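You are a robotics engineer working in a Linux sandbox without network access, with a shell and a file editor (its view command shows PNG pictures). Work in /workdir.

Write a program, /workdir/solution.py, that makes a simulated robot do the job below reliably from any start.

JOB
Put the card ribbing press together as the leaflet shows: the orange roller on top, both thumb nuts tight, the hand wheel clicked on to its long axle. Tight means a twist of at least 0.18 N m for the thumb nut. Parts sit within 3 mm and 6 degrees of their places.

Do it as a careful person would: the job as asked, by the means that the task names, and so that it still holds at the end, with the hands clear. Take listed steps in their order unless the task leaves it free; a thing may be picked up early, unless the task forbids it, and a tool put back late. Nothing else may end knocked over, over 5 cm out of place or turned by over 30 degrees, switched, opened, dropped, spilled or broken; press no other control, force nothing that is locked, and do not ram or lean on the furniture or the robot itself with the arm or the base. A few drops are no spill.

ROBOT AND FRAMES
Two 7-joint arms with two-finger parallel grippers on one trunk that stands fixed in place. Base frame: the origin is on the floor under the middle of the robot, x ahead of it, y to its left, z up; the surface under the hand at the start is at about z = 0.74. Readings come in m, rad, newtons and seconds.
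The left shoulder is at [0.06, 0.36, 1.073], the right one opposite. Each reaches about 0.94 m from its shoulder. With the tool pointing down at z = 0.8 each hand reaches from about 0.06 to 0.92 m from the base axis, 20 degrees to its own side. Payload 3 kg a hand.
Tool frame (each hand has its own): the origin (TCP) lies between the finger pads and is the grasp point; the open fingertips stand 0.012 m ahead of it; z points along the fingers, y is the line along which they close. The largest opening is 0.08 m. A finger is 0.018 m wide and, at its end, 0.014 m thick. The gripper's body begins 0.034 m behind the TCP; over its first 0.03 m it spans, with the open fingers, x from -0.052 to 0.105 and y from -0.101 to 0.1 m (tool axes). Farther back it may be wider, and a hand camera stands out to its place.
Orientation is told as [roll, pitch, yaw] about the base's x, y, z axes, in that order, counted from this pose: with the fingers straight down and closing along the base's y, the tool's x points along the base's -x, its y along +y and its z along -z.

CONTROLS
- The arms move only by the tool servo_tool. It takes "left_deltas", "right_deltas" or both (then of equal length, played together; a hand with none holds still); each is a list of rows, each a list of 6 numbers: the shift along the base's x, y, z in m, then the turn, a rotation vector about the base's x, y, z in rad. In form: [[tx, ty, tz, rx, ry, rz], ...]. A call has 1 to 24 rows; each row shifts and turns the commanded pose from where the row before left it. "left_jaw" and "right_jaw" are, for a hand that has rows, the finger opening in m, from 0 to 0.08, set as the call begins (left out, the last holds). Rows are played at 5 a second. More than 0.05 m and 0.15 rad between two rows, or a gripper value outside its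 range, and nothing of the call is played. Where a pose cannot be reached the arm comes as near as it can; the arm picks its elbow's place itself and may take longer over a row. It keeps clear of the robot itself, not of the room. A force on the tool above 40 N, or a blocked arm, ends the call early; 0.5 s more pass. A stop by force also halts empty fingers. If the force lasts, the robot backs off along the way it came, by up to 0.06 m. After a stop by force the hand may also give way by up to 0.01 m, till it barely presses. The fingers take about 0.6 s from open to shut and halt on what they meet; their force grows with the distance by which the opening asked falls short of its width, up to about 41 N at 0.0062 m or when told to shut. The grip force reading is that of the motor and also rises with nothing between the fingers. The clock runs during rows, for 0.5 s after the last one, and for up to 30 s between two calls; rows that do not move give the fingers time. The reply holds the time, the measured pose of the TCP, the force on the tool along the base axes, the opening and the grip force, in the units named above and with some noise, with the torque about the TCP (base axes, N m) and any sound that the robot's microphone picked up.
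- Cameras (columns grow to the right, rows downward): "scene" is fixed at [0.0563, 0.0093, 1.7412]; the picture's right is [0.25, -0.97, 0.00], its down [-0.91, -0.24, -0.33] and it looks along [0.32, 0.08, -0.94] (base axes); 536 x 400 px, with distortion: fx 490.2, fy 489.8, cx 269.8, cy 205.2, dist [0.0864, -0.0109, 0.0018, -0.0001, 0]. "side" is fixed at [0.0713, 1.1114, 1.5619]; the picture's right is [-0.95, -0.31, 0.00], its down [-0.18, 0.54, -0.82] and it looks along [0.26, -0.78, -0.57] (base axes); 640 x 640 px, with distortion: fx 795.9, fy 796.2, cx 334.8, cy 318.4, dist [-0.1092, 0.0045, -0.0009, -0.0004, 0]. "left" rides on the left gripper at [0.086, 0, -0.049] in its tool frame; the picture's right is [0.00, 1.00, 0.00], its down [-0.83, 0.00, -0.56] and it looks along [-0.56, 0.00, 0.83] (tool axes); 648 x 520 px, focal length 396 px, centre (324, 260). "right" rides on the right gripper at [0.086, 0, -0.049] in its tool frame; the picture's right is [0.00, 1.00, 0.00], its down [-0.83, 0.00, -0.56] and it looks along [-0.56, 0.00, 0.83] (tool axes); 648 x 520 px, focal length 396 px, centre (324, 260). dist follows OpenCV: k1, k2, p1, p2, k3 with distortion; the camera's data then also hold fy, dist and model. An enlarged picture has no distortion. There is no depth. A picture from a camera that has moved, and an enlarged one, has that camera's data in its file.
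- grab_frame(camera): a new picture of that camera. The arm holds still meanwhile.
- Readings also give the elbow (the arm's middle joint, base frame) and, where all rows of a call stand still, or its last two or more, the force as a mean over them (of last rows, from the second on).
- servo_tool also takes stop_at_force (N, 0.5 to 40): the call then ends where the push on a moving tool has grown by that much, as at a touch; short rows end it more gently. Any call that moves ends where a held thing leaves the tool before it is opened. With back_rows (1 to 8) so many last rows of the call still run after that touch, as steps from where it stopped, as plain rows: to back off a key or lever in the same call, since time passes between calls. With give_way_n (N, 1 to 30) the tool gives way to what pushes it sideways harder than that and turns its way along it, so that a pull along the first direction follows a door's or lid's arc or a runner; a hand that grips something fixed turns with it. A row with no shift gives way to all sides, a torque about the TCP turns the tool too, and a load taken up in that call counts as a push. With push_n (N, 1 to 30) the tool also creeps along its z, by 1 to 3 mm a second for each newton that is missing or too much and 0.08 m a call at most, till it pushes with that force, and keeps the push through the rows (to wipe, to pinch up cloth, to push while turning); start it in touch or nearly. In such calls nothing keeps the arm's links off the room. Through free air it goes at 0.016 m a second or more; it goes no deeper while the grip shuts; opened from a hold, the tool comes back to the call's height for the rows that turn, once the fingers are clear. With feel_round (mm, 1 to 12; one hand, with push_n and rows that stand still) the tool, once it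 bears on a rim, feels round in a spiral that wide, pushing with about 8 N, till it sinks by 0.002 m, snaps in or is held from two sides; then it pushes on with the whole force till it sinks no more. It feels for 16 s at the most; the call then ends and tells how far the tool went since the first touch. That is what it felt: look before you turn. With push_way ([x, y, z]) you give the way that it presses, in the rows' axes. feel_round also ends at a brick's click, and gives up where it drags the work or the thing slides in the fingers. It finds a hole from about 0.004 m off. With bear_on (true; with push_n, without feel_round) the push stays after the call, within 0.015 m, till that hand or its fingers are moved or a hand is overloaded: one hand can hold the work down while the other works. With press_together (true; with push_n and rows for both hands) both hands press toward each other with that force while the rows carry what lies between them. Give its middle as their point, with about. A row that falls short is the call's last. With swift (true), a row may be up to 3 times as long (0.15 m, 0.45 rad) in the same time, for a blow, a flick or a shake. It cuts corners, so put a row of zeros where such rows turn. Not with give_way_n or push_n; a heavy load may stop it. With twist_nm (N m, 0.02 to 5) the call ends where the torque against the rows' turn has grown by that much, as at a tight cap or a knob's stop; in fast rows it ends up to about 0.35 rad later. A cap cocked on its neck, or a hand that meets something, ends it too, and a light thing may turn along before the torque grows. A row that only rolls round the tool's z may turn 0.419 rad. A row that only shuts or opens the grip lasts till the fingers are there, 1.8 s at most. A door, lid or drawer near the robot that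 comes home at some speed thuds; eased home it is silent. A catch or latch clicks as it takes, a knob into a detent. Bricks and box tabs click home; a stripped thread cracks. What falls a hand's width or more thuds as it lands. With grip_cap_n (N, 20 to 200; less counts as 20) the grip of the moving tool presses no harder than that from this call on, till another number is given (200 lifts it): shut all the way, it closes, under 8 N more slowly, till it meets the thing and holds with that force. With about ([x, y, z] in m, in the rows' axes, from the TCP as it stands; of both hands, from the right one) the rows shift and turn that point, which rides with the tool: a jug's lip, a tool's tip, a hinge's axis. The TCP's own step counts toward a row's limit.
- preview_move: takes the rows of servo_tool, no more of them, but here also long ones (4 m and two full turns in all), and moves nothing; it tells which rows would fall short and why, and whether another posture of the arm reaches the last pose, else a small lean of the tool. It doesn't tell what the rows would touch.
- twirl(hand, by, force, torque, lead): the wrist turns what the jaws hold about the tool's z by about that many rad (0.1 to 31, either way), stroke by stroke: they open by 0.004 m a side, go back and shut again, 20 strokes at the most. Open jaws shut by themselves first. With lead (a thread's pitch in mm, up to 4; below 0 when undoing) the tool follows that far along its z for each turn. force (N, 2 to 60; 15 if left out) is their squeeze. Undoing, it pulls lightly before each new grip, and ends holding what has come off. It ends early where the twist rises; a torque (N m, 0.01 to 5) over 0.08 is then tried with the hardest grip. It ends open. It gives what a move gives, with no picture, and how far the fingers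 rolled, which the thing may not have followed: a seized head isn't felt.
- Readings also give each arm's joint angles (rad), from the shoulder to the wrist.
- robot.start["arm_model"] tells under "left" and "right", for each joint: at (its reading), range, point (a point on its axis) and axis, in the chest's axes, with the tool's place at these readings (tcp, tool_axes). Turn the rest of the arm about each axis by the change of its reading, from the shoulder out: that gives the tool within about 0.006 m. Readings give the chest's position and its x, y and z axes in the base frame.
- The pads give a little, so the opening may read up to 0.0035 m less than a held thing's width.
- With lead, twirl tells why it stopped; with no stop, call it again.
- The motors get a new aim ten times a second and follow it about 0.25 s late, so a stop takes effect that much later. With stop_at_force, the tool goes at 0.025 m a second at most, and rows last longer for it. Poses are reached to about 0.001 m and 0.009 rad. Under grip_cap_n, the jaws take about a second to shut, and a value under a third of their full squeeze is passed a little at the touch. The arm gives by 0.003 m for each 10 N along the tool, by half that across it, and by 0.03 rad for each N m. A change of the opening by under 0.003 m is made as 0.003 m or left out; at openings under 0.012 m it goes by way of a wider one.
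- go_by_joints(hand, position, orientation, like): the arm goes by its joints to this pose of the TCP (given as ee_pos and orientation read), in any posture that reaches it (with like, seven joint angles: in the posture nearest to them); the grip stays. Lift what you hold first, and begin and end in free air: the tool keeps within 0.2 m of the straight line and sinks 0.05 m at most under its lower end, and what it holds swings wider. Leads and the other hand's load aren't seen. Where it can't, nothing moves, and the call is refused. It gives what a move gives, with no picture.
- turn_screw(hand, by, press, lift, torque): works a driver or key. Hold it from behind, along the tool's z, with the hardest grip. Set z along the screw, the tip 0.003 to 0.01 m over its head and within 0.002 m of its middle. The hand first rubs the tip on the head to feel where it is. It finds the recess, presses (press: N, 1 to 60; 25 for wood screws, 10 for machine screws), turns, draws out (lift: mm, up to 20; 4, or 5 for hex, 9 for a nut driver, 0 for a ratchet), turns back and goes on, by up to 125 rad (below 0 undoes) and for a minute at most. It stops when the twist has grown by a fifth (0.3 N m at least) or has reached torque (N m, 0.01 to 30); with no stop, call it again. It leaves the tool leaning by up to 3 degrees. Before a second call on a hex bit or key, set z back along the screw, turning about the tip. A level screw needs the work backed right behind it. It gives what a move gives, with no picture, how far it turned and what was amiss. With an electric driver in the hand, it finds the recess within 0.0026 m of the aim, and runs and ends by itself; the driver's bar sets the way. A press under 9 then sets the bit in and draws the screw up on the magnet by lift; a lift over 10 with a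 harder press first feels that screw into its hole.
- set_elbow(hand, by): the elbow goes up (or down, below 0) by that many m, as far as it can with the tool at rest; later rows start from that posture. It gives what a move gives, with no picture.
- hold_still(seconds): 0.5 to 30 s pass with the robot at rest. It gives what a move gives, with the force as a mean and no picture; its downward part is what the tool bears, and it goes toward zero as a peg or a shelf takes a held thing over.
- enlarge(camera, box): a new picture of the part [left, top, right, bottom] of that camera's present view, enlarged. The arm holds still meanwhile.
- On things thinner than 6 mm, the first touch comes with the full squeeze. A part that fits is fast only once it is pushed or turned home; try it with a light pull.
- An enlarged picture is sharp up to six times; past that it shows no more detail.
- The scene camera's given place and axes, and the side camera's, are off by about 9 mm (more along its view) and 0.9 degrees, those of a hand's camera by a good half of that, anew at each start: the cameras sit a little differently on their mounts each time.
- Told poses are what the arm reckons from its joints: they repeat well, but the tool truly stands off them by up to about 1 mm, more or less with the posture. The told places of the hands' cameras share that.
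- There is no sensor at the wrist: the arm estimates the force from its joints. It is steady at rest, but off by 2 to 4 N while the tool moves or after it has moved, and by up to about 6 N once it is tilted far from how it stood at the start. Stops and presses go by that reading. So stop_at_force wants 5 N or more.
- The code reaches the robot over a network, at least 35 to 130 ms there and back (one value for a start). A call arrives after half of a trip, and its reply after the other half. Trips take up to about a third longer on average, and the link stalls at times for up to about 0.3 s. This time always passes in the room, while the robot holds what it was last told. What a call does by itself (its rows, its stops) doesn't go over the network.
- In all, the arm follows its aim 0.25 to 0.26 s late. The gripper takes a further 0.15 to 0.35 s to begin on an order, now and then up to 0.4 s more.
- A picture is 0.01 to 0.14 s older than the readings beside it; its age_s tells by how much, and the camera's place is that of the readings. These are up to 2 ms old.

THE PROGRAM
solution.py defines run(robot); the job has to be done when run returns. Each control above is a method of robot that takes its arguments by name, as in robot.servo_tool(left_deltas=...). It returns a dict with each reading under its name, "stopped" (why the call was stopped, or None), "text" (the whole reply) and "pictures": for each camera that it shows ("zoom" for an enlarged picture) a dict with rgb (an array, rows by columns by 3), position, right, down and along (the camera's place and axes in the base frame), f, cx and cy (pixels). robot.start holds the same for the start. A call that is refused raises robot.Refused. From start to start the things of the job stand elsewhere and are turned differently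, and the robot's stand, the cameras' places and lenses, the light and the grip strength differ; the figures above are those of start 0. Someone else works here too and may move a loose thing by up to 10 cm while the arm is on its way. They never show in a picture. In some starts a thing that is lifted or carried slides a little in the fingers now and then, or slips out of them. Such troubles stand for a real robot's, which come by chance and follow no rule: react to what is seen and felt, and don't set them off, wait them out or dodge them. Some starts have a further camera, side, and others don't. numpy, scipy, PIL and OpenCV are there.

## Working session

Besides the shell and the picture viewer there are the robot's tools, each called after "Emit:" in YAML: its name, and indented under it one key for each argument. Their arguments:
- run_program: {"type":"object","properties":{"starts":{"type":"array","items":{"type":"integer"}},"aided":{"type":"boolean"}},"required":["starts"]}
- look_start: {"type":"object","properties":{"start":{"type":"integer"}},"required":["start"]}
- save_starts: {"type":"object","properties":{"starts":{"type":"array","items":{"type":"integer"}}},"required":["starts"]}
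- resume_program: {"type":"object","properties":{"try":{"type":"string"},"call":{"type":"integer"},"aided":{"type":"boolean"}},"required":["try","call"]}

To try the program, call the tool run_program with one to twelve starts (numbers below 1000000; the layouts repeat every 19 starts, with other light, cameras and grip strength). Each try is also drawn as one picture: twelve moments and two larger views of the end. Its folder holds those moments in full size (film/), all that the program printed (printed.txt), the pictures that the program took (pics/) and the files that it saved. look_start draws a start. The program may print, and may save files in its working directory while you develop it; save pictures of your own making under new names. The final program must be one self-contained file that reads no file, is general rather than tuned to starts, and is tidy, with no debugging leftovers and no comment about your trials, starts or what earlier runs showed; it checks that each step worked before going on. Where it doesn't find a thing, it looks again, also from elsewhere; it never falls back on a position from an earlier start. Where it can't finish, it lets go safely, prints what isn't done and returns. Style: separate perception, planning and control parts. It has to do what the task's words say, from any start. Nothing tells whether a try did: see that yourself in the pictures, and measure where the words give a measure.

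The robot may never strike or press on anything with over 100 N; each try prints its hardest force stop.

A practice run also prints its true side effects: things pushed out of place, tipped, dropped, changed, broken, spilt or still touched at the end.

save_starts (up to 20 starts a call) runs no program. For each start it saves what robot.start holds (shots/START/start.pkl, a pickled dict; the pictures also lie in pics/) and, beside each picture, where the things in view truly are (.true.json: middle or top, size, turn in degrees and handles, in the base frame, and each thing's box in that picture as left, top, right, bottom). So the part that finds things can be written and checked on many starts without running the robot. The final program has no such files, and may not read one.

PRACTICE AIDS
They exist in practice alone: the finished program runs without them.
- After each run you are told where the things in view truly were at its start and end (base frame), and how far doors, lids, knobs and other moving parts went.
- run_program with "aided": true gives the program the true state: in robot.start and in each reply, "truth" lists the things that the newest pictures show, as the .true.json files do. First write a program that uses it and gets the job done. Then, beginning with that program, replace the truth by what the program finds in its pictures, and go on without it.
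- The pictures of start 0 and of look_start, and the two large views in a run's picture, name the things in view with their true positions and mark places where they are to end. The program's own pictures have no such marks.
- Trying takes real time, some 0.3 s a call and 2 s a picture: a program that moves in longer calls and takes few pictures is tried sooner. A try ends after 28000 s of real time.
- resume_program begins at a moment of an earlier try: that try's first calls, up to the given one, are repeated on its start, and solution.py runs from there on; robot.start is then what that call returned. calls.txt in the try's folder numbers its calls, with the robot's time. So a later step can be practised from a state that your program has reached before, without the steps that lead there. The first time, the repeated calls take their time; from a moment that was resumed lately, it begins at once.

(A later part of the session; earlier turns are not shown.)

```bash
cd /workdir && cat src/e_control.py
```

```text
# ======================================================================================
# Control: one hand
# ======================================================================================

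STILL = [0.0] * 6
TOUCH = 8  # newtons


class Setback(Exception):
    """A step went wrong in a way that a fresh look and another attempt may put right."""


class Link:
    """The robot's controls and its newest readings."""

    def __init__(self, robot):
        self.robot = robot
        self.reading = robot.start
        self.heard = ""  # the sounds that the microphone has picked up

    def __call__(self, control, **arguments):
        try:
            reply = getattr(self.robot, control)(**arguments)
        except self.robot.Refused as refusal:
            raise Setback(f"{control} was refused: {refusal}") from refusal
        if "left_ee_pos" in reply:
            self.reading = reply
        self.heard += reply.get("heard") or ""
        return reply


def rows_along(path, pace):
    """Rows for servo_tool that follow the poses, starting and ending gently. Full pace is 1."""
    efforts = [max(distance(a, b) / 0.045, angle(a, b) / 0.14, 1e-6) / pace for a, b in zip(path, path[1:])]
    marks = np.r_[0, np.cumsum(efforts)]
    count = int(marks[-1]) + 2
    strides = np.minimum(np.minimum(np.arange(count), np.arange(count)[::-1]) + 1, 2)
    places = np.interp(np.r_[0, np.cumsum(strides)] / strides.sum() * marks[-1], marks, np.arange(len(path)))
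    legs = np.minimum(places.astype(int), len(path) - 2)
    poses = [blend(path[leg], path[leg + 1], place - leg) for leg, place in zip(legs, places)]
    return [np.r_[b[:3, 3] - a[:3, 3], rotvec(b @ inverse(a))].tolist() for a, b in zip(poses, poses[1:])]


class Hand:
    def __init__(self, link, arm):
        self.link, self.arm, self.name = link, arm, arm.name
        self.side = np.sign(arm.points[0, 1])
        self.mount = NOMINAL_MOUNT
        self.load = None  # the part that it holds, with its pose in the tool's axes
        self.grip = None

    def read(self, name):
        return np.array(self.link.reading[f"{self.name}_{name}"])

    @property
    def pose(self):
        return pose_of(self.read("ee_pos"), Rotation.from_euler("xyz", self.read("orientation")).as_matrix()) @ POINTING_DOWN

    @property
    def opening(self):
        return float(self.read("opening"))

    @property
    def points(self):
        """Points on the hand and on what it holds."""
        points = hand_points(round(self.opening, 2))
        return points if self.load is None else np.vstack([points, apply(self.load.pose, self.load.kind.cloud)])

    @property
    def carried(self):
        """The bodies that ride before the camera, in the tool's axes."""
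        return [(FINGER, pose) for pose in finger_poses(self.opening)] + ([self.load.body] if self.load else [])

    @property
    def present_grip(self):
        return Grip(self.grip.hold, inverse(self.load.pose))

    def play(self, rows, jaw=None, **options):
        """Plays rows and tells why they were stopped, if they were."""
        if jaw is not None:
            options[f"{self.name}_jaw"] = float(min(jaw, WIDEST_OPENING))
        for start in range(0, len(rows), 24):
            stopped = self.link("servo_tool", **{f"{self.name}_deltas": rows[start:start + 24]}, **options)["stopped"]
            if stopped:
                return stopped
        return None

    def move(self, *path, pace=0.5, jaw=None):
        """Moves through free air and comes to rest."""
        stopped = self.play(rows_along([self.pose, *path], pace) + [STILL], jaw)
        if stopped:
            raise Setback(stopped)
        if distance(self.pose, path[-1]) > 6 * MM or angle(self.pose, path[-1]) > 3 * DEG:
            self.play(rows_along([self.pose, path[-1]], 0.3) + [STILL])
        if distance(self.pose, path[-1]) > 6 * MM:
            raise Setback(f"the {self.name} hand fell short")

    def feel(self, *path, force=TOUCH):
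        """Moves slowly till the end or a touch, and tells how far from the end it stopped."""
        self.play(rows_along([self.pose, *path], 0.11), stop_at_force=force)
        return distance(self.pose, path[-1])

    def set_jaw(self, opening):
        self.play([STILL], jaw=opening)

    def has(self, grip):
        """Whether the shut fingers stand as wide as this grip needs."""
        return -4.5 < self.opening / MM - grip.hold.width < 2

    def picture(self, box=None):
        if box is None:
            return self.link("grab_frame", camera=self.name)["pictures"][self.name]
        return self.link("enlarge", camera=self.name, box=[int(side) for side in box])["pictures"]["zoom"]

    def view(self, box=None):
        tool = self.pose
        return View(self.picture(box), tool @ self.mount, [(shape, tool @ pose) for shape, pose in self.carried[:2]])

    def view_of_pixels(self, pixels):
        """An enlarged view that holds these pixels of the plain one."""
        low, high = np.clip([pixels.min(axis=0), pixels.max(axis=0)], 0, PICTURE_SIZE)
        half = np.clip(np.max((high - low + 30) * 1.15 / PICTURE_SIZE), 1 / 6, 1) * PICTURE_SIZE / 2
        middle = np.clip((low + high) / 2, half, PICTURE_SIZE - half)
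        return self.view(np.r_[middle - half, middle + half])

    def view_of(self, points):
        local = apply(inverse(self.pose @ self.mount), points)
        return self.view_of_pixels(FOCAL_LENGTH * local[:, :2] / np.maximum(local[:, 2:], 0.01) + PICTURE_SIZE / 2)
```

```bash
cd /workdir && cat src/f_job.py
```

```text
# ======================================================================================
# Control: the job
# ======================================================================================

# Where the left and the right hand look over the board from: x and y from its middle.
LOOKOUTS = (((-0.04, 0.22), (-0.04, -0.22)), ((0.06, 0.38), (0.04, -0.04)), ((0.04, 0.04), (0.06, -0.38)),
            ((-0.12, 0.3), (-0.12, -0.3)))
NUT_PITCH = 1.0  # millimetres
NUT_TWIST = 0.3  # newton metres
NUT_GRIP = shift(z=NUT.holds[0].point[2] * MM + PAD_MIDDLE) @ POINTING_DOWN
WHEEL_PUSH = 30  # newtons
ATTEMPTS = 7


class Fitter:
    """Puts the press together."""

    def __init__(self, robot):
        self.link = Link(robot)
        chest = pose_of(robot.start["chest position"], Rotation.from_matrix(robot.start["chest axes"]).as_matrix().T)
        self.arms = [Arm(name, robot.start["arm_model"][name], chest) for name in HANDS]
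        self.hands = {arm: Hand(self.link, arm) for arm in self.arms}
        self.scene = None

    def other(self, hand):
        return next(other for other in self.hands.values() if other is not hand)

    # ---------- Getting about

    def travel(self, hand, goal, jaw=None):
        path = plan_path(hand.arm, Terrain(self.scene), hand.points, hand.pose, goal, self.scene.floor + 0.075)
        hand.move(*path, pace=1.0 if hand.load is None else 0.8, jaw=jaw)

    def park(self, hand):
        goal = shift(0.27, hand.side * 0.72, 1.08) @ turn(z=hand.side) @ POINTING_DOWN
        if distance(hand.pose, goal) > 0.03:
            self.travel(hand, goal)
            if abs(hand.read("joint angles")[2]) > 0.5:
                self.link("go_by_joints", hand=hand.name, position=goal[:3, 3].tolist(), orientation=[0, 0, hand.side],
                          like=hand.arm.solve(goal[None])[0][0].tolist())

    # ---------- Looking

    def first_look(self):
        """Learns how the cameras sit on the hands, and where the board and the leaflet are."""
        for hand in self.hands.values():
            hand.move(raised(hand.pose, 1.15 - hand.pose[2, 3]), pace=1.0)
        for x, y, z in ((0.4, 0.22, 1.25), (0.5, 0.26, 1.2), (0.44, 0.3, 1.28)):
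            for hand in sorted(self.hands.values(), key=lambda hand: hand.side * hand.pose[1, 3]):
                hand.move(shift(x, hand.side * y, z) @ turn(y=12 * DEG) @ POINTING_DOWN, pace=1.0, jaw=WIDEST_OPENING)
            views = []
            for hand in self.hands.values():
                wide = hand.picture()
                found = fit_mount(wide, [hand.picture(box) for box in FINGER_BOXES], hand.opening)
                if found.match > 0.45:
                    hand.mount = found.pose
                    views.append(View(wide, hand.pose @ hand.mount, [(shape, hand.pose @ at) for shape, at in hand.carried]))
            board = find_board(views) if len(views) == len(HANDS) else None
            if board and board.match > 0.3:
                board = raised(board.pose, TABLE_HEIGHT + BOARD_THICKNESS - board.pose[2, 3])
                self.scene = Scene(board, find_leaflet(views, board).pose)
                return
        raise Setback("the cameras do not show the fingers and the board")

    def survey(self):
        """Finds the frame and all loose parts anew, from as many places as it takes."""
        scene = self.scene
        found = copy.copy(scene)
        found.parts = [scene.frame] + scene.built_in if scene.built_in else []
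        for places in LOOKOUTS:
            goals = {hand: shift(max(scene.board[0, 3] + x, 0.36), scene.board[1, 3] + y, scene.floor + 0.47)
                     @ turn(y=14 * DEG) @ POINTING_DOWN for hand, (x, y) in zip(self.hands.values(), places)}
            for hand in sorted(goals, key=lambda hand: hand.side * (hand.pose[1, 3] - goals[hand][1, 3])):
                self.travel(hand, goals[hand], jaw=WIDEST_OPENING)
            views = {hand: hand.view() for hand in goals}
            if found.built_in:
                frame = find_frame(found, list(views.values()), 0.12)
                if frame.match > FAIR_MATCH:
                    found.move_frame(frame.pose)
            found.fill_up([find for hand in goals for find in find_parts(views[hand], hand.view_of_pixels, found)])
            if not found.missing():
                break
        scene.parts = found.parts
        if scene.frame is None:
            raise Setback("the frame was not found")

    def views_of(self, hand, thing, count):
        """Views of the thing from several sides, taken one by one as they are asked for."""
        self.park(self.other(hand))
        for tool in plan_viewpoints(hand.arm, self.scene, thing, hand.mount, hand.carried,
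                                    0.2 + thing.kind.shape.radius / 2)[:count]:
            self.travel(hand, tool, jaw=WIDEST_OPENING)
            yield hand.view()

    def sight_frame(self, views):
        """Brings the frame's pose up to date, and tells whether the views show it."""
        found = find_frame(self.scene, views, 0.02)
        if found.match > FAIR_MATCH and found.edges > 40:
            self.scene.move_frame(found.pose)
            return True
        return False

    def sight_load(self, hand):
        """Brings up to date how the part lies in the hand, and gives the view."""
        load = hand.load
        if not hand.has(hand.grip):
            raise Setback(f"the {load.kind.name} has slipped")
        view = hand.view()
        found = find_in_hand(load, view, hand.pose)
        if found.match < 0.35:
            raise Setback(f"the {load.kind.name} has shifted in the hand")
        load.pose = load.kind.nearest(inverse(hand.pose) @ found.pose, load.pose)
        view.blockers.append((load.kind.shape, found.pose))
        return view

    def sits(self, part, seat, views):
        """Whether one of the views shows the part in its seat. Else the part gets the pose that they show."""
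        for view in views:
            if self.sight_frame([view]):
                place = self.scene.frame.pose @ seat.pose
                found = find_in_seat(part, seat, view, self.scene)
                if found.match > FAIR_MATCH and found.edges > 15:
                    if distance(found.pose, place) < 3 * MM and part.kind.turned(found.pose, place) < 5 * DEG:
                        return True
                    part.pose = found.pose
        return False

    def confirm(self, hand, part, seat):
        """Draws the hand back from a part that it has let go, and looks whether the part sits in its seat."""
        hand.move(raised(hand.pose, 0.06), pace=0.3)
        if not self.sits(part, seat, itertools.chain([hand.view()], self.views_of(hand, part, 2))):
            raise Setback(f"the {part.kind.name} does not sit right")
        part.seat, part.pose = seat, self.scene.frame.pose @ seat.pose

    # ---------- Taking and leaving parts

    def reach_for(self, hand, transfer):
        """Brings the open fingers round the part, unless a close look finds that it lies otherwise than planned."""
        part, grip, scene = transfer.part, transfer.grip, self.scene

        def tool_at(height):
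            tool = part.kind.nearest(part.pose, transfer.source) @ grip.tool
            return shift(*height * unit(UP - tool[2, 1] * tool[:3, 1])) @ tool

        self.park(self.other(hand))
        self.travel(hand, tool_at(HOVER), jaw=grip.opening)
        above = hand.view()
        for view in itertools.chain([above], self.views_of(hand, part, 1)):
            found = find_again(part, view, scene)
            if found.match > 0.45:
                break
        else:
            raise Setback(f"the {part.kind.name} is not where it was")
        part.pose = found.pose
        if distance(part.pose, transfer.source) > 6 * MM or part.kind.turned(part.pose, transfer.source) > 7 * DEG:
            return False
        if view is not above:
            self.travel(hand, tool_at(HOVER), jaw=grip.opening)
        hand.move(tool_at(0.03))
        close = hand.view_of(apply(part.pose, part.kind.shape.corners))
        if fit_lying(part.kind, part.pose, close, scene.around(part)).match < 0.35:
            return False
        part.pose = fit(part.kind.shape, part.pose, [view, close], 2 * MM, scene.around(part),
                        (0.005, 0.005, 0.002, 0.03, 0.03, 0.1), np.eye(4)).pose
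        if hand.feel(tool_at(0.022), tool_at(0)) > 2.5 * MM:
            raise Setback(f"the hand met something on its way to the {part.kind.name}")
        return True

    def take(self, planner):
        """Takes up a part as the planner proposes, and gives the hand and the plan."""
        for _ in range(4):
            transfer = planner()
            if not np.isfinite(transfer.cost):
                raise Setback("there is no way to take the part")
            hand, part, grip = self.hands[transfer.arm], transfer.part, transfer.grip
            if self.reach_for(hand, transfer):
                break
        else:
            raise Setback(f"the {part.kind.name} could not be made out")
        hand.set_jaw(0)
        if not hand.has(grip):
            hand.set_jaw(max(grip.opening, hand.opening + FINGER_ROOM))
            raise Setback(f"the fingers missed the {part.kind.name}")
        self.scene.parts.remove(part)
        hand.load, hand.grip = Thing(part.kind, inverse(grip.tool)), grip
        hand.move(raised(hand.pose, 0.025), pace=0.2)
        self.sight_load(hand)
        return hand, transfer

    def let_go(self, hand, slide=0.0):
        """Opens the fingers a little and gives the part, which is back in the scene."""
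        part = Thing(hand.load.kind, raised(hand.pose @ hand.load.pose, -slide))
        hand.set_jaw(max(hand.grip.opening, hand.opening + FINGER_ROOM))
        hand.load = None
        self.scene.parts.append(part)
        return part

    def put_down(self, hand, target=None):
        """Lays the part on the board: at the target if the grip allows, else wherever it does."""
        for _ in range(3):
            if target is None:
                target = plan_putting_down(hand.arm, self.scene, hand.load.kind, hand.present_grip, hand.pose)
            self.travel(hand, raised(target, 0.03) @ inverse(hand.load.pose))
            with contextlib.suppress(Setback):
                self.sight_load(hand)
            tool = target @ inverse(hand.load.pose)
            if can_place(hand.arm, self.scene, hand.present_grip, raised(target, 3 * MM)):
                break
            target = None
        hand.feel(raised(tool, 0.02), raised(tool, -MM))
        self.let_go(hand)
        hand.move(raised(hand.pose, HOVER), pace=0.3)

    def bring(self, seats, *extra_costs):
        """Gets a part for one of the seats into a hand, in a grip that can seat it."""
        def planner():
            parts = self.scene.loose(seats[0].kind)
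            if not parts:
                raise Setback(f"no {seats[0].kind.name} was found")
            return plan_transfer(self.arms, self.scene, parts, seats, *extra_costs)

        for _ in range(5):
            hand, transfer = self.take(planner)
            if transfer.seat:
                return hand, transfer
            self.put_down(hand, transfer.target)
        raise Setback(f"the {seats[0].kind.name} could not be turned the right way up")

    # ---------- Building parts in

    def approach(self, hand, transfer):
        """A function that gives the tool's pose for a gap between the part and the place where it is let go."""
        place = inverse(self.scene.frame.pose) @ transfer.target
        return lambda gap: self.scene.frame.pose @ shift(*gap * transfer.seat.way_out) @ place @ inverse(hand.load.pose)

    def line_up(self, hand, tool_at, gap):
        """Brings the part to this gap from its place, by sight."""
        peek = plan_peek(hand.arm, self.scene, tool_at(gap + 0.045), hand.mount, hand.carried)
        self.travel(hand, peek)
        views = [self.sight_load(hand)]
        if not self.sight_frame(views):
            raise Setback("the frame is not where it was")
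        if distance(peek, tool_at(gap + 0.045)) > 0.03:
            self.travel(hand, tool_at(gap + 0.03))
        hand.move(tool_at(gap))
        views.append(self.sight_load(hand))
        if not self.sight_frame(views):
            raise Setback("the frame is not where it was")
        if not can_place(hand.arm, self.scene, hand.present_grip, tool_at(1.5 * MM) @ hand.load.pose):
            raise Setback(f"the {hand.load.kind.name} has slid too far in the fingers")

    def lower_in(self, hand, transfer, short=2.5 * MM):
        """Lowers the part into the frame, to no more than short above the place where it is let go."""
        tool_at = self.approach(hand, transfer)
        entry = transfer.seat.depth - transfer.slide
        for _ in range(3):
            self.line_up(hand, tool_at, entry + 8 * MM)
            if hand.feel(tool_at(entry + 3 * MM), tool_at(-0.5 * MM)) < short:
                return
            hand.move(tool_at(entry + 0.02), pace=0.2)
        raise Setback(f"the {hand.load.kind.name} does not go in")

    def build_in(self, seats):
        hand, transfer = self.bring(seats)
        self.lower_in(hand, transfer)
        self.confirm(hand, self.let_go(hand, transfer.slide), transfer.seat)

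    def build_in_orange_roller(self, seats):
        """Its long axle goes to the end of the frame where the wheel can best be pushed on."""
        self.build_in([seats[wheel_end(self.arms, self.scene)]])

    def screw_on(self, seats):
        """Starts a nut with a turn about its own axis, then runs it down till it is tight."""
        hand, transfer = self.bring(seats)
        self.lower_in(hand, transfer, short=8 * MM)
        room = np.clip(hand.arm.high[6] - hand.read("joint angles")[6], 0.1, 2)
        hand.move(*hand.pose @ hand.load.pose @ nudges(0, 0, 0, 0, 0, np.linspace(0, -room, 12)) @ inverse(hand.load.pose),
                  pace=1.0)
        nut = self.let_go(hand)
        self.tighten(hand, nut, self.scene.frame.pose @ transfer.seat.pose)
        self.confirm(hand, nut, transfer.seat)

    def tighten(self, hand, nut, place):
        gap = nut.pose[2, 3] - place[2, 3]
        for _ in range(9):
            hand.move(NUT.nearest(raised(place, gap), hand.pose @ inverse(NUT_GRIP)) @ NUT_GRIP)
            stopped = self.link("twirl", hand=hand.name, by=31, lead=NUT_PITCH, torque=NUT_TWIST)["stopped"] or ""
            found = find_on_stud(place, hand.view())
            if found.match < FAIR_MATCH:
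                raise Setback("the thumb nut has come off its stud")
            nut.pose, gap = found.pose, found.pose[2, 3] - place[2, 3]
            if "torque asked for" in stopped:
                if gap < 2 * MM:
                    return
                self.link("twirl", hand=hand.name, by=-3, lead=-NUT_PITCH, force=40)
                hand.set_jaw(hand.grip.opening)
        raise Setback("the thumb nut does not get tight")

    def brace(self, helper, seat, hand, tool):
        """Holds the press by its top plate, clear of the other hand's pose."""
        scene = self.scene
        plan = plan_brace(helper.arm, scene, seat, hand.arm, tool)
        if not np.isfinite(plan.cost):
            raise Setback("there is no way to hold the press")
        hold = inverse(scene.frame.pose) @ plan.source @ plan.grip.tool
        self.travel(helper, raised(scene.frame.pose @ hold, 0.06), jaw=plan.grip.opening)
        self.sight_frame([helper.view()])
        if helper.feel(raised(scene.frame.pose @ hold, 0.03), scene.frame.pose @ hold) > 3 * MM:
            raise Setback("the hand met something on its way to the top plate")
        helper.set_jaw(0)
        if not helper.has(plan.grip):
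            raise Setback("the fingers missed the top plate")

    def click_on(self, hand, tool_at, depth):
        """Slides the wheel over the axle and pushes harder step by step. Tells whether it clicked."""
        def clicked():
            return "snap" in self.link.heard or "click" in self.link.heard

        self.link.heard = ""
        if hand.feel(tool_at(depth + 4 * MM), tool_at(-4 * MM)) > depth - 2 * MM:
            return False
        step, steps = np.r_[(tool_at(0) - tool_at(3 * MM))[:3, 3], 0, 0, 0], 0
        while not clicked() and steps < 9 and np.linalg.norm(hand.read("wrist_force")) < WHEEL_PUSH:
            if hand.play([step.tolist(), STILL]):
                return clicked()
            steps += 1
        hand.play([(-step).tolist()] * steps)
        return clicked()

    def push_on(self, seats):
        """One hand holds the press while the other pushes the wheel on till it clicks."""
        scene = self.scene
        seat = next(seat for seat, roller in zip(seats, ORANGE_ROLLER_SEATS) if scene.occupant(roller))
        hand, transfer = self.bring([seat], bracing_costs(self.arms, scene, seat))
        helper, tool_at = self.other(hand), self.approach(hand, transfer)
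        self.line_up(hand, tool_at, seat.depth + 0.02)
        self.brace(helper, seat, hand, tool_at(0))
        for _ in range(3):
            self.line_up(hand, tool_at, seat.depth + 8 * MM)
            if self.click_on(hand, tool_at, seat.depth):
                break
            hand.move(tool_at(seat.depth + 0.02), pace=0.2)
        else:
            raise Setback("the hand wheel does not click on")
        for _ in range(2):
            hand.move(tool_at(0), pace=0.1)  # draws the roller back to the middle of its play
        wheel = self.let_go(hand)
        self.withdraw(helper)
        self.park(helper)
        self.confirm(hand, wheel, seat)

    # ---------- The whole job

    def make_room(self, seats):
        """Moves away the loose parts that filling the seats would shut in."""
        for part in parts_shut_in(self.arms, self.scene, seats):
            def planner():
                return plan_setting_aside(self.arms, self.scene.with_filled(seats), part)

            if np.isfinite(planner().cost):
                hand, transfer = self.take(planner)
                self.put_down(hand, transfer.target)

    def withdraw(self, hand):
        """Opens a hand that carries nothing, and lifts it clear."""
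        if hand.pose[2, 3] < TABLE_HEIGHT + 0.14:
            if hand.read("grasp_force") > 5:
                hand.set_jaw(hand.opening + 2 * FINGER_ROOM)
            hand.move(raised(hand.pose, 0.06), pace=0.3)

    def free_hands(self):
        """Gets both hands empty and clear of the work."""
        for hand in sorted(self.hands.values(), key=lambda hand: hand.load is not None):
            if hand.load:
                self.park(self.other(hand))
                hand.set_jaw(0)
            if hand.load and hand.opening > MM:
                self.put_down(hand)
            else:
                hand.load = None
                self.withdraw(hand)

    def persist(self, action, recovery):
        """Does the action, and after each setback frees the hands, recovers and tries again."""
        for attempt in range(ATTEMPTS):
            try:
                if attempt:
                    self.free_hands()
                    recovery()
                return action()
            except Setback as setback:
                print(f"Setback: {setback}")
                if attempt == ATTEMPTS - 1:
                    raise

    def fill(self, seats, count, action):
        """Fills seats till this many have their part."""
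        def build():
            free = [seat for seat in seats if not self.scene.occupant(seat)]
            if len(seats) - len(free) < count:
                self.make_room(free)
                action(free)

        def look_again():
            self.survey()
            self.scene.note_seated(seats)

        self.persist(build, look_again)

    def steps(self):
        """The leaflet's steps: the seats, how many of them get a part, and how."""
        return ((LOWER_BLOCK_SEATS, 2, self.build_in), (GREY_ROLLER_SEATS, 1, self.build_in),
                (PLATFORM_SEATS, 2, self.build_in), (UPPER_BLOCK_SEATS, 2, self.build_in),
                (ORANGE_ROLLER_SEATS, 1, self.build_in_orange_roller), (PLATE_SEATS, 1, self.build_in),
                (NUT_SEATS, 2, self.screw_on), (WHEEL_SEATS, 1, self.push_on))

    def assemble(self):
        if self.scene is None:
            self.persist(self.first_look, self.free_hands)
            self.persist(self.survey, self.free_hands)
            self.scene.note_cradles()
        for seats, count, action in self.steps():
            for filled in range(count):
                self.fill(seats, filled + 1, action)

    def stand_clear(self):
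        self.free_hands()
        for hand in self.hands.values() if self.scene else ():
            self.park(hand)

    def left_to_do(self):
        built_in = [part.kind for part in self.scene.built_in] if self.scene else []
        return [kind.name for kind in KIT if kind is not FRAME and built_in.count(kind) < kind.count]


def run(robot):
    fitter = Fitter(robot)
    try:
        fitter.assemble()
        print("The press is assembled.")
    except Setback:
        print("Not finished. Still to be fitted:", ", ".join(fitter.left_to_do()))
    with contextlib.suppress(Setback):
        fitter.persist(fitter.stand_clear, fitter.free_hands)
```

```bash
cd /workdir && sed -n 1,330p src/c_perception.py
```

```text
# ======================================================================================
# Perception
# ======================================================================================

NOMINAL_MOUNT = pose_of((0.086, 0, -0.0485)) @ turn(y=-0.5972) @ turn(z=np.pi / 2)
PICTURE_SIZE = np.array([648, 520])
FOCAL_LENGTH = 396
FINGER_BOXES = ((0, 335, 230, 520), (418, 335, 648, 520))
GOOD_MATCH = 0.58
FAIR_MATCH = 0.42


class View:
    """A picture with the pose of its camera, and the shapes known to stand in front of it."""

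    def __init__(self, picture, pose, blockers=()):
        self.rgb = picture["rgb"]
        self.image = cv2.GaussianBlur(self.rgb.astype(np.float32), (0, 0), 0.8)
        self.focal = float(picture["f"])
        self.centre = np.array([picture["cx"], picture["cy"]]) - 0.5
        self.size = np.array(self.rgb.shape[1::-1])
        self.pose = pose
        self.blockers = list(blockers)

    @property
    def eye(self):
        return self.pose[:3, 3]

    def project(self, points):
        local = apply(inverse(self.pose), points)
        return self.focal * local[..., :2] / np.maximum(local[..., 2:], 5 * MM) + self.centre

    def shows(self, pixels, border=4):
        return np.all((pixels >= border) & (pixels <= self.size - 1 - border), axis=-1)

    def on_level(self, pixels, height):
        """The points at this height that the pixels show."""
        flat = (np.asarray(pixels) - self.centre) / self.focal
        rays = flat @ self.pose[:3, :2].T + self.pose[:3, 2]
        return self.eye + rays * (height - self.eye[2]) / np.minimum(rays[..., 2:], -0.01)

    def scale_at(self, point):
        """Pixels to the metre."""
        return self.focal / max(apply(inverse(self.pose), point)[2], 0.02)

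    def silhouette(self, bodies, grow=0):
        mask = np.zeros(self.size[::-1], np.uint8)
        for shape, pose in bodies:
            for solid in shape.solids:
                pixels = np.clip(self.project(apply(pose, solid.corners)), -20000, 20000)
                cv2.fillConvexPoly(mask, cv2.convexHull(np.round(pixels).astype(np.int32)), 1)
        return cv2.dilate(mask, np.ones((2 * grow + 1,) * 2, np.uint8)) > 0

    def unblocked(self, points, bodies):
        free = np.ones(len(points), bool)
        for shape, pose in bodies:
            back = inverse(pose)
            free[free] = ~shape.hides(apply(back, points[free]), apply(back, self.eye), 0.3 * MM)
        return free


def sample(image, pixels):
    """The image's values at the nearest pixels."""
    limit = np.array(image.shape[1::-1]) - 1
    at = np.clip(np.round(pixels).astype(int), 0, limit)
    return image[at[..., 1], at[..., 0]]


# ---------- Fitting a model's edges to the edges in pictures

def visible_edges(shape, pose, view, others):
    """The indices of the shape's edge points that the view should show."""
    index, _ = shape.seen_from(apply(inverse(pose), view.eye))
    index = index[view.shows(view.project(apply(pose, shape.points[index])))]
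    points = apply(pose, shape.points[index])
    end_on = np.abs(np.sum(unit(points - view.eye) * (shape.tangents[index] @ pose[:3, :3].T), axis=1)) > 0.95
    return index[~end_on & view.unblocked(points, view.blockers + list(others))]


def match_edges(view, points, tangents, reach):
    """Looks for an edge across each model edge, reach pixels far. Points are in the camera's axes.

    Gives the edges' normals in the picture, the offsets along them and the strengths.
    """
    flat = points[:, :2] / points[:, 2:]
    along = unit(tangents[:, :2] - flat * tangents[:, 2:])
    normals = along[:, ::-1] * (1, -1)
    step = max(0.5, reach / 14)
    steps = np.arange(-int(reach / step) - 2, int(reach / step) + 3) * step
    grid = ((view.focal * flat + view.centre)[:, None, None] + normals[:, None, None] * steps[:, None, None]
            + along[:, None, None] * np.array([[-1.5], [1.5]])).astype(np.float32).reshape(len(points), -1, 2)
    values = cv2.remap(view.image, grid[..., 0], grid[..., 1], cv2.INTER_LINEAR, borderMode=cv2.BORDER_REPLICATE)
    one, two = values[:, 0::2], values[:, 1::2]
    profile = (one + two) / 2
    across = np.linalg.norm(profile[:, 2:] - profile[:, :-2], axis=2)
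    askew = np.linalg.norm(one - two, axis=2)[:, 2:-2] / 3
    middle = across[:, 1:-1]
    peaks = np.where((middle >= across[:, :-2]) & (middle > across[:, 2:]), np.maximum(middle - 2 * askew, 0), 0)
    best = (np.sqrt(peaks) * np.exp(-0.5 * (steps[2:-2] / (0.6 * reach)) ** 2)).argmax(axis=1)
    rows = np.arange(len(best))
    a, b, c = (across[rows, best + k] for k in range(3))
    offsets = steps[best + 2] + 0.5 * step * np.clip((a - c) / np.minimum(a - 2 * b + c, -1e-6), -1, 1)
    return normals, offsets, peaks[rows, best]


@dataclass
class Fit:
    pose: np.ndarray
    match: float  # the share of the expected edges that the pictures bear out
    edges: int


def best_fit(fits):
    return max(fits, key=lambda found: found.match, default=Fit(np.eye(4), 0.0, 0))


def fit(shape, pose, views, reach, others=(), slack=(0.02, 0.02, 0.02, 0.5, 0.5, 0.5), slack_axes=None, swell=0.2 * MM):
    """Moves the shape, by about reach at most, till its edges lie on those in the views.

    slack tells how far each shift and turn may be expected to go, along slack_axes or its own axes.
    swell tells by how much blur and glare may make the shape look thicker or thinner than it is.
    """
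    first, swollen = pose, 0.0
    axes = np.eye(3) if slack_axes is None else pose[:3, :3].T @ slack_axes[:3, :3]
    axes = block_diag(axes, axes, 1)
    stiffness = axes @ np.diag(1 / np.square([*slack, swell])) @ axes.T
    scales = [view.scale_at(pose[:3, 3]) for view in views]
    stages = int(np.ceil(np.log2(max(reach * max(scales) / 2.5, 1)))) + 1
    outward = unit(shape.normal_a + shape.normal_b)
    hits = []
    for stage in range(stages):
        seen = [visible_edges(shape, pose, view, others) for view in views]
        for _ in range(3):
            hessian, gradient, hits = stiffness.copy(), -stiffness @ np.r_[as_six(inverse(first) @ pose), swollen], []
            for view, index, scale in zip(views, seen, scales):
                if len(index) == 0:
                    continue
                pixels = max(reach * scale / 2 ** stage, 2.5)
                local = inverse(view.pose) @ pose
                points = apply(local, shape.points[index] + swollen * outward[index])
                normals, offsets, strength = match_edges(view, points, shape.tangents[index] @ local[:3, :3].T, pixels)
                slope = np.c_[normals, -np.sum(normals * points[:, :2], axis=1) / points[:, 2]]
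                slope = view.focal / points[:, 2:] * slope @ local[:3, :3]
                slope = np.c_[slope, np.cross(shape.points[index], slope), np.sum(slope * outward[index], axis=1)]
                weights = np.clip((strength - 1) / 15, 0, 1) / (pixels * (1 + (offsets / (0.35 * pixels)) ** 2)) ** 2
                hessian += slope.T @ (slope * weights[:, None])
                gradient += slope.T @ (weights * offsets)
                hits.append(np.clip((strength - 1) / 4, 0, 1) * (np.abs(offsets) < np.clip(0.4 * MM * scale, 1, 2)))
            step = np.linalg.solve(hessian, gradient)
            pose, swollen = pose @ nudge(step[:6]), swollen + step[6]
    hits = np.concatenate(hits + [np.zeros(1)])
    return Fit(pose, float(hits.mean()), len(hits) - 1)


# ---------- Searching for a shape whose pose is unknown

DIRECTIONS = 16


def edge_maps(image, mask=None):
    """For each direction, how much of an edge facing that way lies near each pixel.

    A second set of maps follows the first; it also rewards a border of the mask that faces that way.
    """
    dx, dy = cv2.Sobel(image, -1, 1, 0) / 8, cv2.Sobel(image, -1, 0, 1) / 8
    near = np.ones((3, 3), np.uint8)
    plain, borders = [], []
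    for a in np.arange(DIRECTIONS) * 2 * np.pi / DIRECTIONS:
        c, s = np.float32(np.cos(a)), np.float32(np.sin(a))
        edge = np.linalg.norm(c * dx + s * dy, axis=2) - 1.5 * np.linalg.norm(c * dy - s * dx, axis=2)
        plain.append(cv2.blur(cv2.dilate(np.clip(edge / 10, 0, 1), near), (3, 3)))
        if mask is None:
            borders.append(plain[-1])
        else:
            inside, outside = (cv2.warpAffine(mask, np.float32([[1, 0, k * c], [0, 1, k * s]]), mask.shape[::-1],
                                              borderMode=cv2.BORDER_REPLICATE) for k in (3, -3))
            borders.append(plain[-1] + inside - outside)
    return np.array(plain + borders)


def template(kind, pose, view):
    """The edges that the part would show: their pixels, and which edge map each belongs to."""
    shape = kind.shape
    key = tuple(np.round(5 * unit(apply(inverse(pose), view.eye))))
    if key not in kind.aspects:
        eye = 0.5 * unit(key)
        index, outline = shape.seen_from(eye)
        length = np.linalg.norm(np.cross(shape.tangents[index], unit(eye)), axis=1) * shape.lengths[index]
        picks = np.searchsorted(np.cumsum(length), (np.arange(90) + 0.5) / 90 * length.sum())
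        kind.aspects[key] = index[picks], outline[picks]
    index, outline = kind.aspects[key]
    points = apply(pose, shape.points[index])
    pixels = view.project(points)
    along = view.project(points + MM * shape.tangents[index] @ pose[:3, :3].T) - pixels
    outward = view.project(points + MM * (shape.normal_a + shape.normal_b)[index] @ pose[:3, :3].T) - pixels
    normals = along[:, ::-1] * (1, -1)
    normals *= np.where(np.sum(normals * outward, axis=1) < 0, -1, 1)[:, None]
    bins = np.round(np.arctan2(normals[:, 1], normals[:, 0]) * DIRECTIONS / (2 * np.pi)).astype(int) % DIRECTIONS
    return pixels, bins + DIRECTIONS * outline


def lying_orientations(kind, leaning):
    """The ways in which a part can lie: flat, or leaning on something."""
    leans = [turn(*(22 * DEG * np.array([np.cos(a), np.sin(a), 0]))) for a in np.arange(6) * np.pi / 3]
    found = {}
    for rest, lean, yaw in itertools.product(kind.rests, leans if leaning else [np.eye(4)], np.arange(0, 360, 9)):
        pose = turn(z=yaw * DEG) @ lean @ swing(unit(rest), UP)
        sideways = () if kind.round else np.outer(pose[:3, 0], pose[:3, 0]).ravel()
        found.setdefault(tuple(np.round(np.r_[pose[:3, 2], sideways] * 12)), pose)
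    return list(found.values())


def sweep(maps, pixels, bins, places):
    """The best score of a template over the places, and which place has it."""
    _, height, width = maps.shape
    offsets = np.round(pixels).astype(int)
    flat = (bins * height + offsets[:, 1]) * width + offsets[:, 0]
    scores = maps.take(flat + (places[:, 1] * width + places[:, 0])[:, None], mode="clip").sum(axis=1)
    return scores.max() / (len(bins) + np.sum(bins >= DIRECTIONS)), places[scores.argmax()]


def explained(kind, pose, view, inside):
    """The share of the edges in the picture, inside the part's outline, that its model accounts for."""
    scale = view.scale_at(pose[:3, 3])
    dx, dy = (np.linalg.norm(cv2.Sobel(view.image, -1, *order), axis=2) / 8 for order in ((1, 0), (0, 1)))
    edges = np.clip(np.hypot(dx, dy) / 5 - 1, 0, 1) * inside
    index = visible_edges(kind.shape, pose, view, ())
    columns, rows = np.round(view.project(apply(pose, kind.shape.points[index]))).astype(int).T
    elsewhere = np.ones(inside.shape, np.uint8)
    elsewhere[rows, columns] = 0
    near = cv2.distanceTransform(elsewhere, cv2.DIST_L2, 3) < 2 + 0.5 * MM * scale
    return (edges * near).sum() / (edges.sum() + 1)


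def fit_lying(kind, pose, view, others):
    return fit(kind.shape, pose, [view], 1.5 * MM + 0.07 * kind.shape.radius, others,
               (0.02, 0.02, 0.003, 0.3, 0.3, 0.5), np.eye(4), 0.1 * MM)


def try_guess(kind, pose, view, mask, others):
    """Fits a lying part from a guess, and marks the fit down for colours and edges that speak against it."""
    found = fit_lying(kind, pose, view, others)
    body, scale = [(kind.shape, found.pose)], view.scale_at(found.pose[:3, 3])
    shown = ~view.silhouette(view.blockers + list(others))
    inside = view.silhouette(body)
    rim = view.silhouette(body, round(4 * MM * scale)) & ~inside & shown
    coloured = (mask & inside).sum() / max((inside & shown).sum(), 0.5 * inside.sum(), 1)
    in_view = view.shows(view.project(apply(found.pose, kind.cloud))).mean()
    found.match *= min(1.0, coloured / 0.8) * (1 - 0.5 * (mask & rim).sum() / (rim.sum() + 1)) * min(1.0, in_view / 0.7)
    if kind.colour == "brass":
        found.match *= min(1.0, 0.1 + explained(kind, found.pose, view, inside & shown))
    return found


def search(kind, view, mask, region, floor, leaning, others):
    """The best fit of a part that lies on this floor with its middle in the region; mask marks its colour."""
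    middle = view.on_level(np.argwhere(region).mean(axis=0)[::-1], floor)
    zoom = min(1.0, (28 + 180 * kind.shape.radius) / (kind.shape.radius * view.scale_at(middle)))
    image, small_mask, small_region = (
        cv2.copyMakeBorder(cv2.resize(np.float32(a), None, fx=zoom, fy=zoom, interpolation=cv2.INTER_AREA),
                           *[60] * 4, border)
        for a, border in ((view.rgb, cv2.BORDER_REPLICATE), (mask, cv2.BORDER_REPLICATE), (region, cv2.BORDER_CONSTANT)))
    maps = edge_maps(image, small_mask)
    places = 2 * np.argwhere(small_region[::2, ::2] > 0)[:, ::-1]
    places = places[::len(places) // 900 + 1]
    guesses = []
    for orientation in lying_orientations(kind, leaning) if len(places) else ():
        height = floor - (kind.shape.corners @ orientation[2, :3]).min()
        pose = pose_of(view.on_level(view.project(middle), height), orientation[:3, :3])
        pixels, bins = template(kind, pose, view)
        score, place = sweep(maps, (pixels - view.project(middle)) * zoom, bins, places)
        guesses.append((score, pose_of(view.on_level((place - 59.5) / zoom - 0.5, height), orientation[:3, :3])))
    guesses.sort(key=lambda guess: -guess[0])
    distinct = []
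    for _, pose in guesses:
        if len(distinct) < 6 and not any(distance(pose, other) < 0.3 * kind.shape.radius
                                         and kind.turned(pose, other) < 14 * DEG for other in distinct):
            distinct.append(pose)
    return best_fit(try_guess(kind, pose, view, mask, others) for pose in distinct)


# ---------- The hand camera's place, from the fingers that it shows

def fit_mount(wide, close_ups, opening):
    """The camera's pose in the tool's axes, from pictures of the empty fingers."""
    fingers = Kind("fingers", Shape([apply(pose, solid.corners) for pose in finger_poses(opening)
                                     for solid in FINGER.solids], spacing=0.8 * MM), spacing=0.02)
    fingers.shape.keep_edges(fingers.shape.points[:, 2] > -6 * MM)
    view = View(wide, NOMINAL_MOUNT)
    maps = np.pad(edge_maps(cv2.resize(view.image, None, fx=0.5, fy=0.5, interpolation=cv2.INTER_AREA)),
                  ((0, 0), (80, 80), (80, 80)), constant_values=0.3)
    maps[DIRECTIONS:] *= 2
    origin = view.project(np.zeros(3))
    places = np.round(origin / 2).astype(int) + 80 + np.argwhere(np.ones((91, 91))) - 45
    guesses = []
    for depth, roll in itertools.product(np.arange(-24, 25, 1.5) * MM, (-0.02, 0, 0.02)):
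        view.pose = shift(*(depth * unit(NOMINAL_MOUNT[:3, 3]))) @ NOMINAL_MOUNT @ turn(z=roll)
        pixels, bins = template(fingers, np.eye(4), view)
        here = view.project(np.zeros(3))
        score, place = sweep(maps, (pixels - here) / 2, bins, places)
        moved = ((place - 79.5) * 2 - 0.5 - here) / view.scale_at(np.zeros(3))
        guesses.append((score, view.pose @ shift(*-moved)))
    fits = []
    for _, mount in sorted(guesses, key=lambda guess: -guess[0])[:4]:
        views = [View(picture, mount) for picture in [wide] + close_ups]
        found = fit(fingers.shape, np.eye(4), views, 2 * MM, slack=(0.01,) * 3 + (0.008,) * 3, swell=0.01 * MM)
        found = fit(fingers.shape, found.pose, views, 0.5 * MM, slack=(0.01,) * 3 + (0.008,) * 3, swell=0.01 * MM)
        fits.append(Fit(inverse(found.pose) @ mount, found.match, found.edges))
    return best_fit(fits)


# ---------- Colours, the board and the leaflet

def colour_masks(view):
    """Which pixels have each of the kit's colours, judged against the dark grey of the board."""
    logs = np.log(view.image + 5)
    red, yellow, light = logs[..., 0] - logs[..., 1], logs[..., 1] - logs[..., 2], logs.max(axis=2)
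    free = ~view.silhouette(view.blockers, 4)
    greys = free & (np.abs(red) < 0.13) & (np.abs(yellow) < 0.15) & (light < np.log(135))
    red_0, yellow_0, light_0 = ([np.median(a[greys]) for a in (red, yellow, light)] if greys.mean() > 0.03
                                else (0.01, -0.03, np.log(90)))
    red, yellow, light = red - red_0, yellow - yellow_0, light - light_0
    masks = {"teal": red < -0.22,
             "orange": (red > 0.33) & (yellow > 0.42) & (yellow < red + 0.42),
             "brass": (yellow > 0.46) & (yellow > red + 0.3) & (red > -0.1),
             "white": (red > -0.12) & (red + yellow < 0.27) & (light > 0.45),
             "dark": (np.abs(red) < 0.12) & (np.abs(yellow) < 0.14) & (light < 0.35)}
    return {name: mask & free for name, mask in masks.items()}
```

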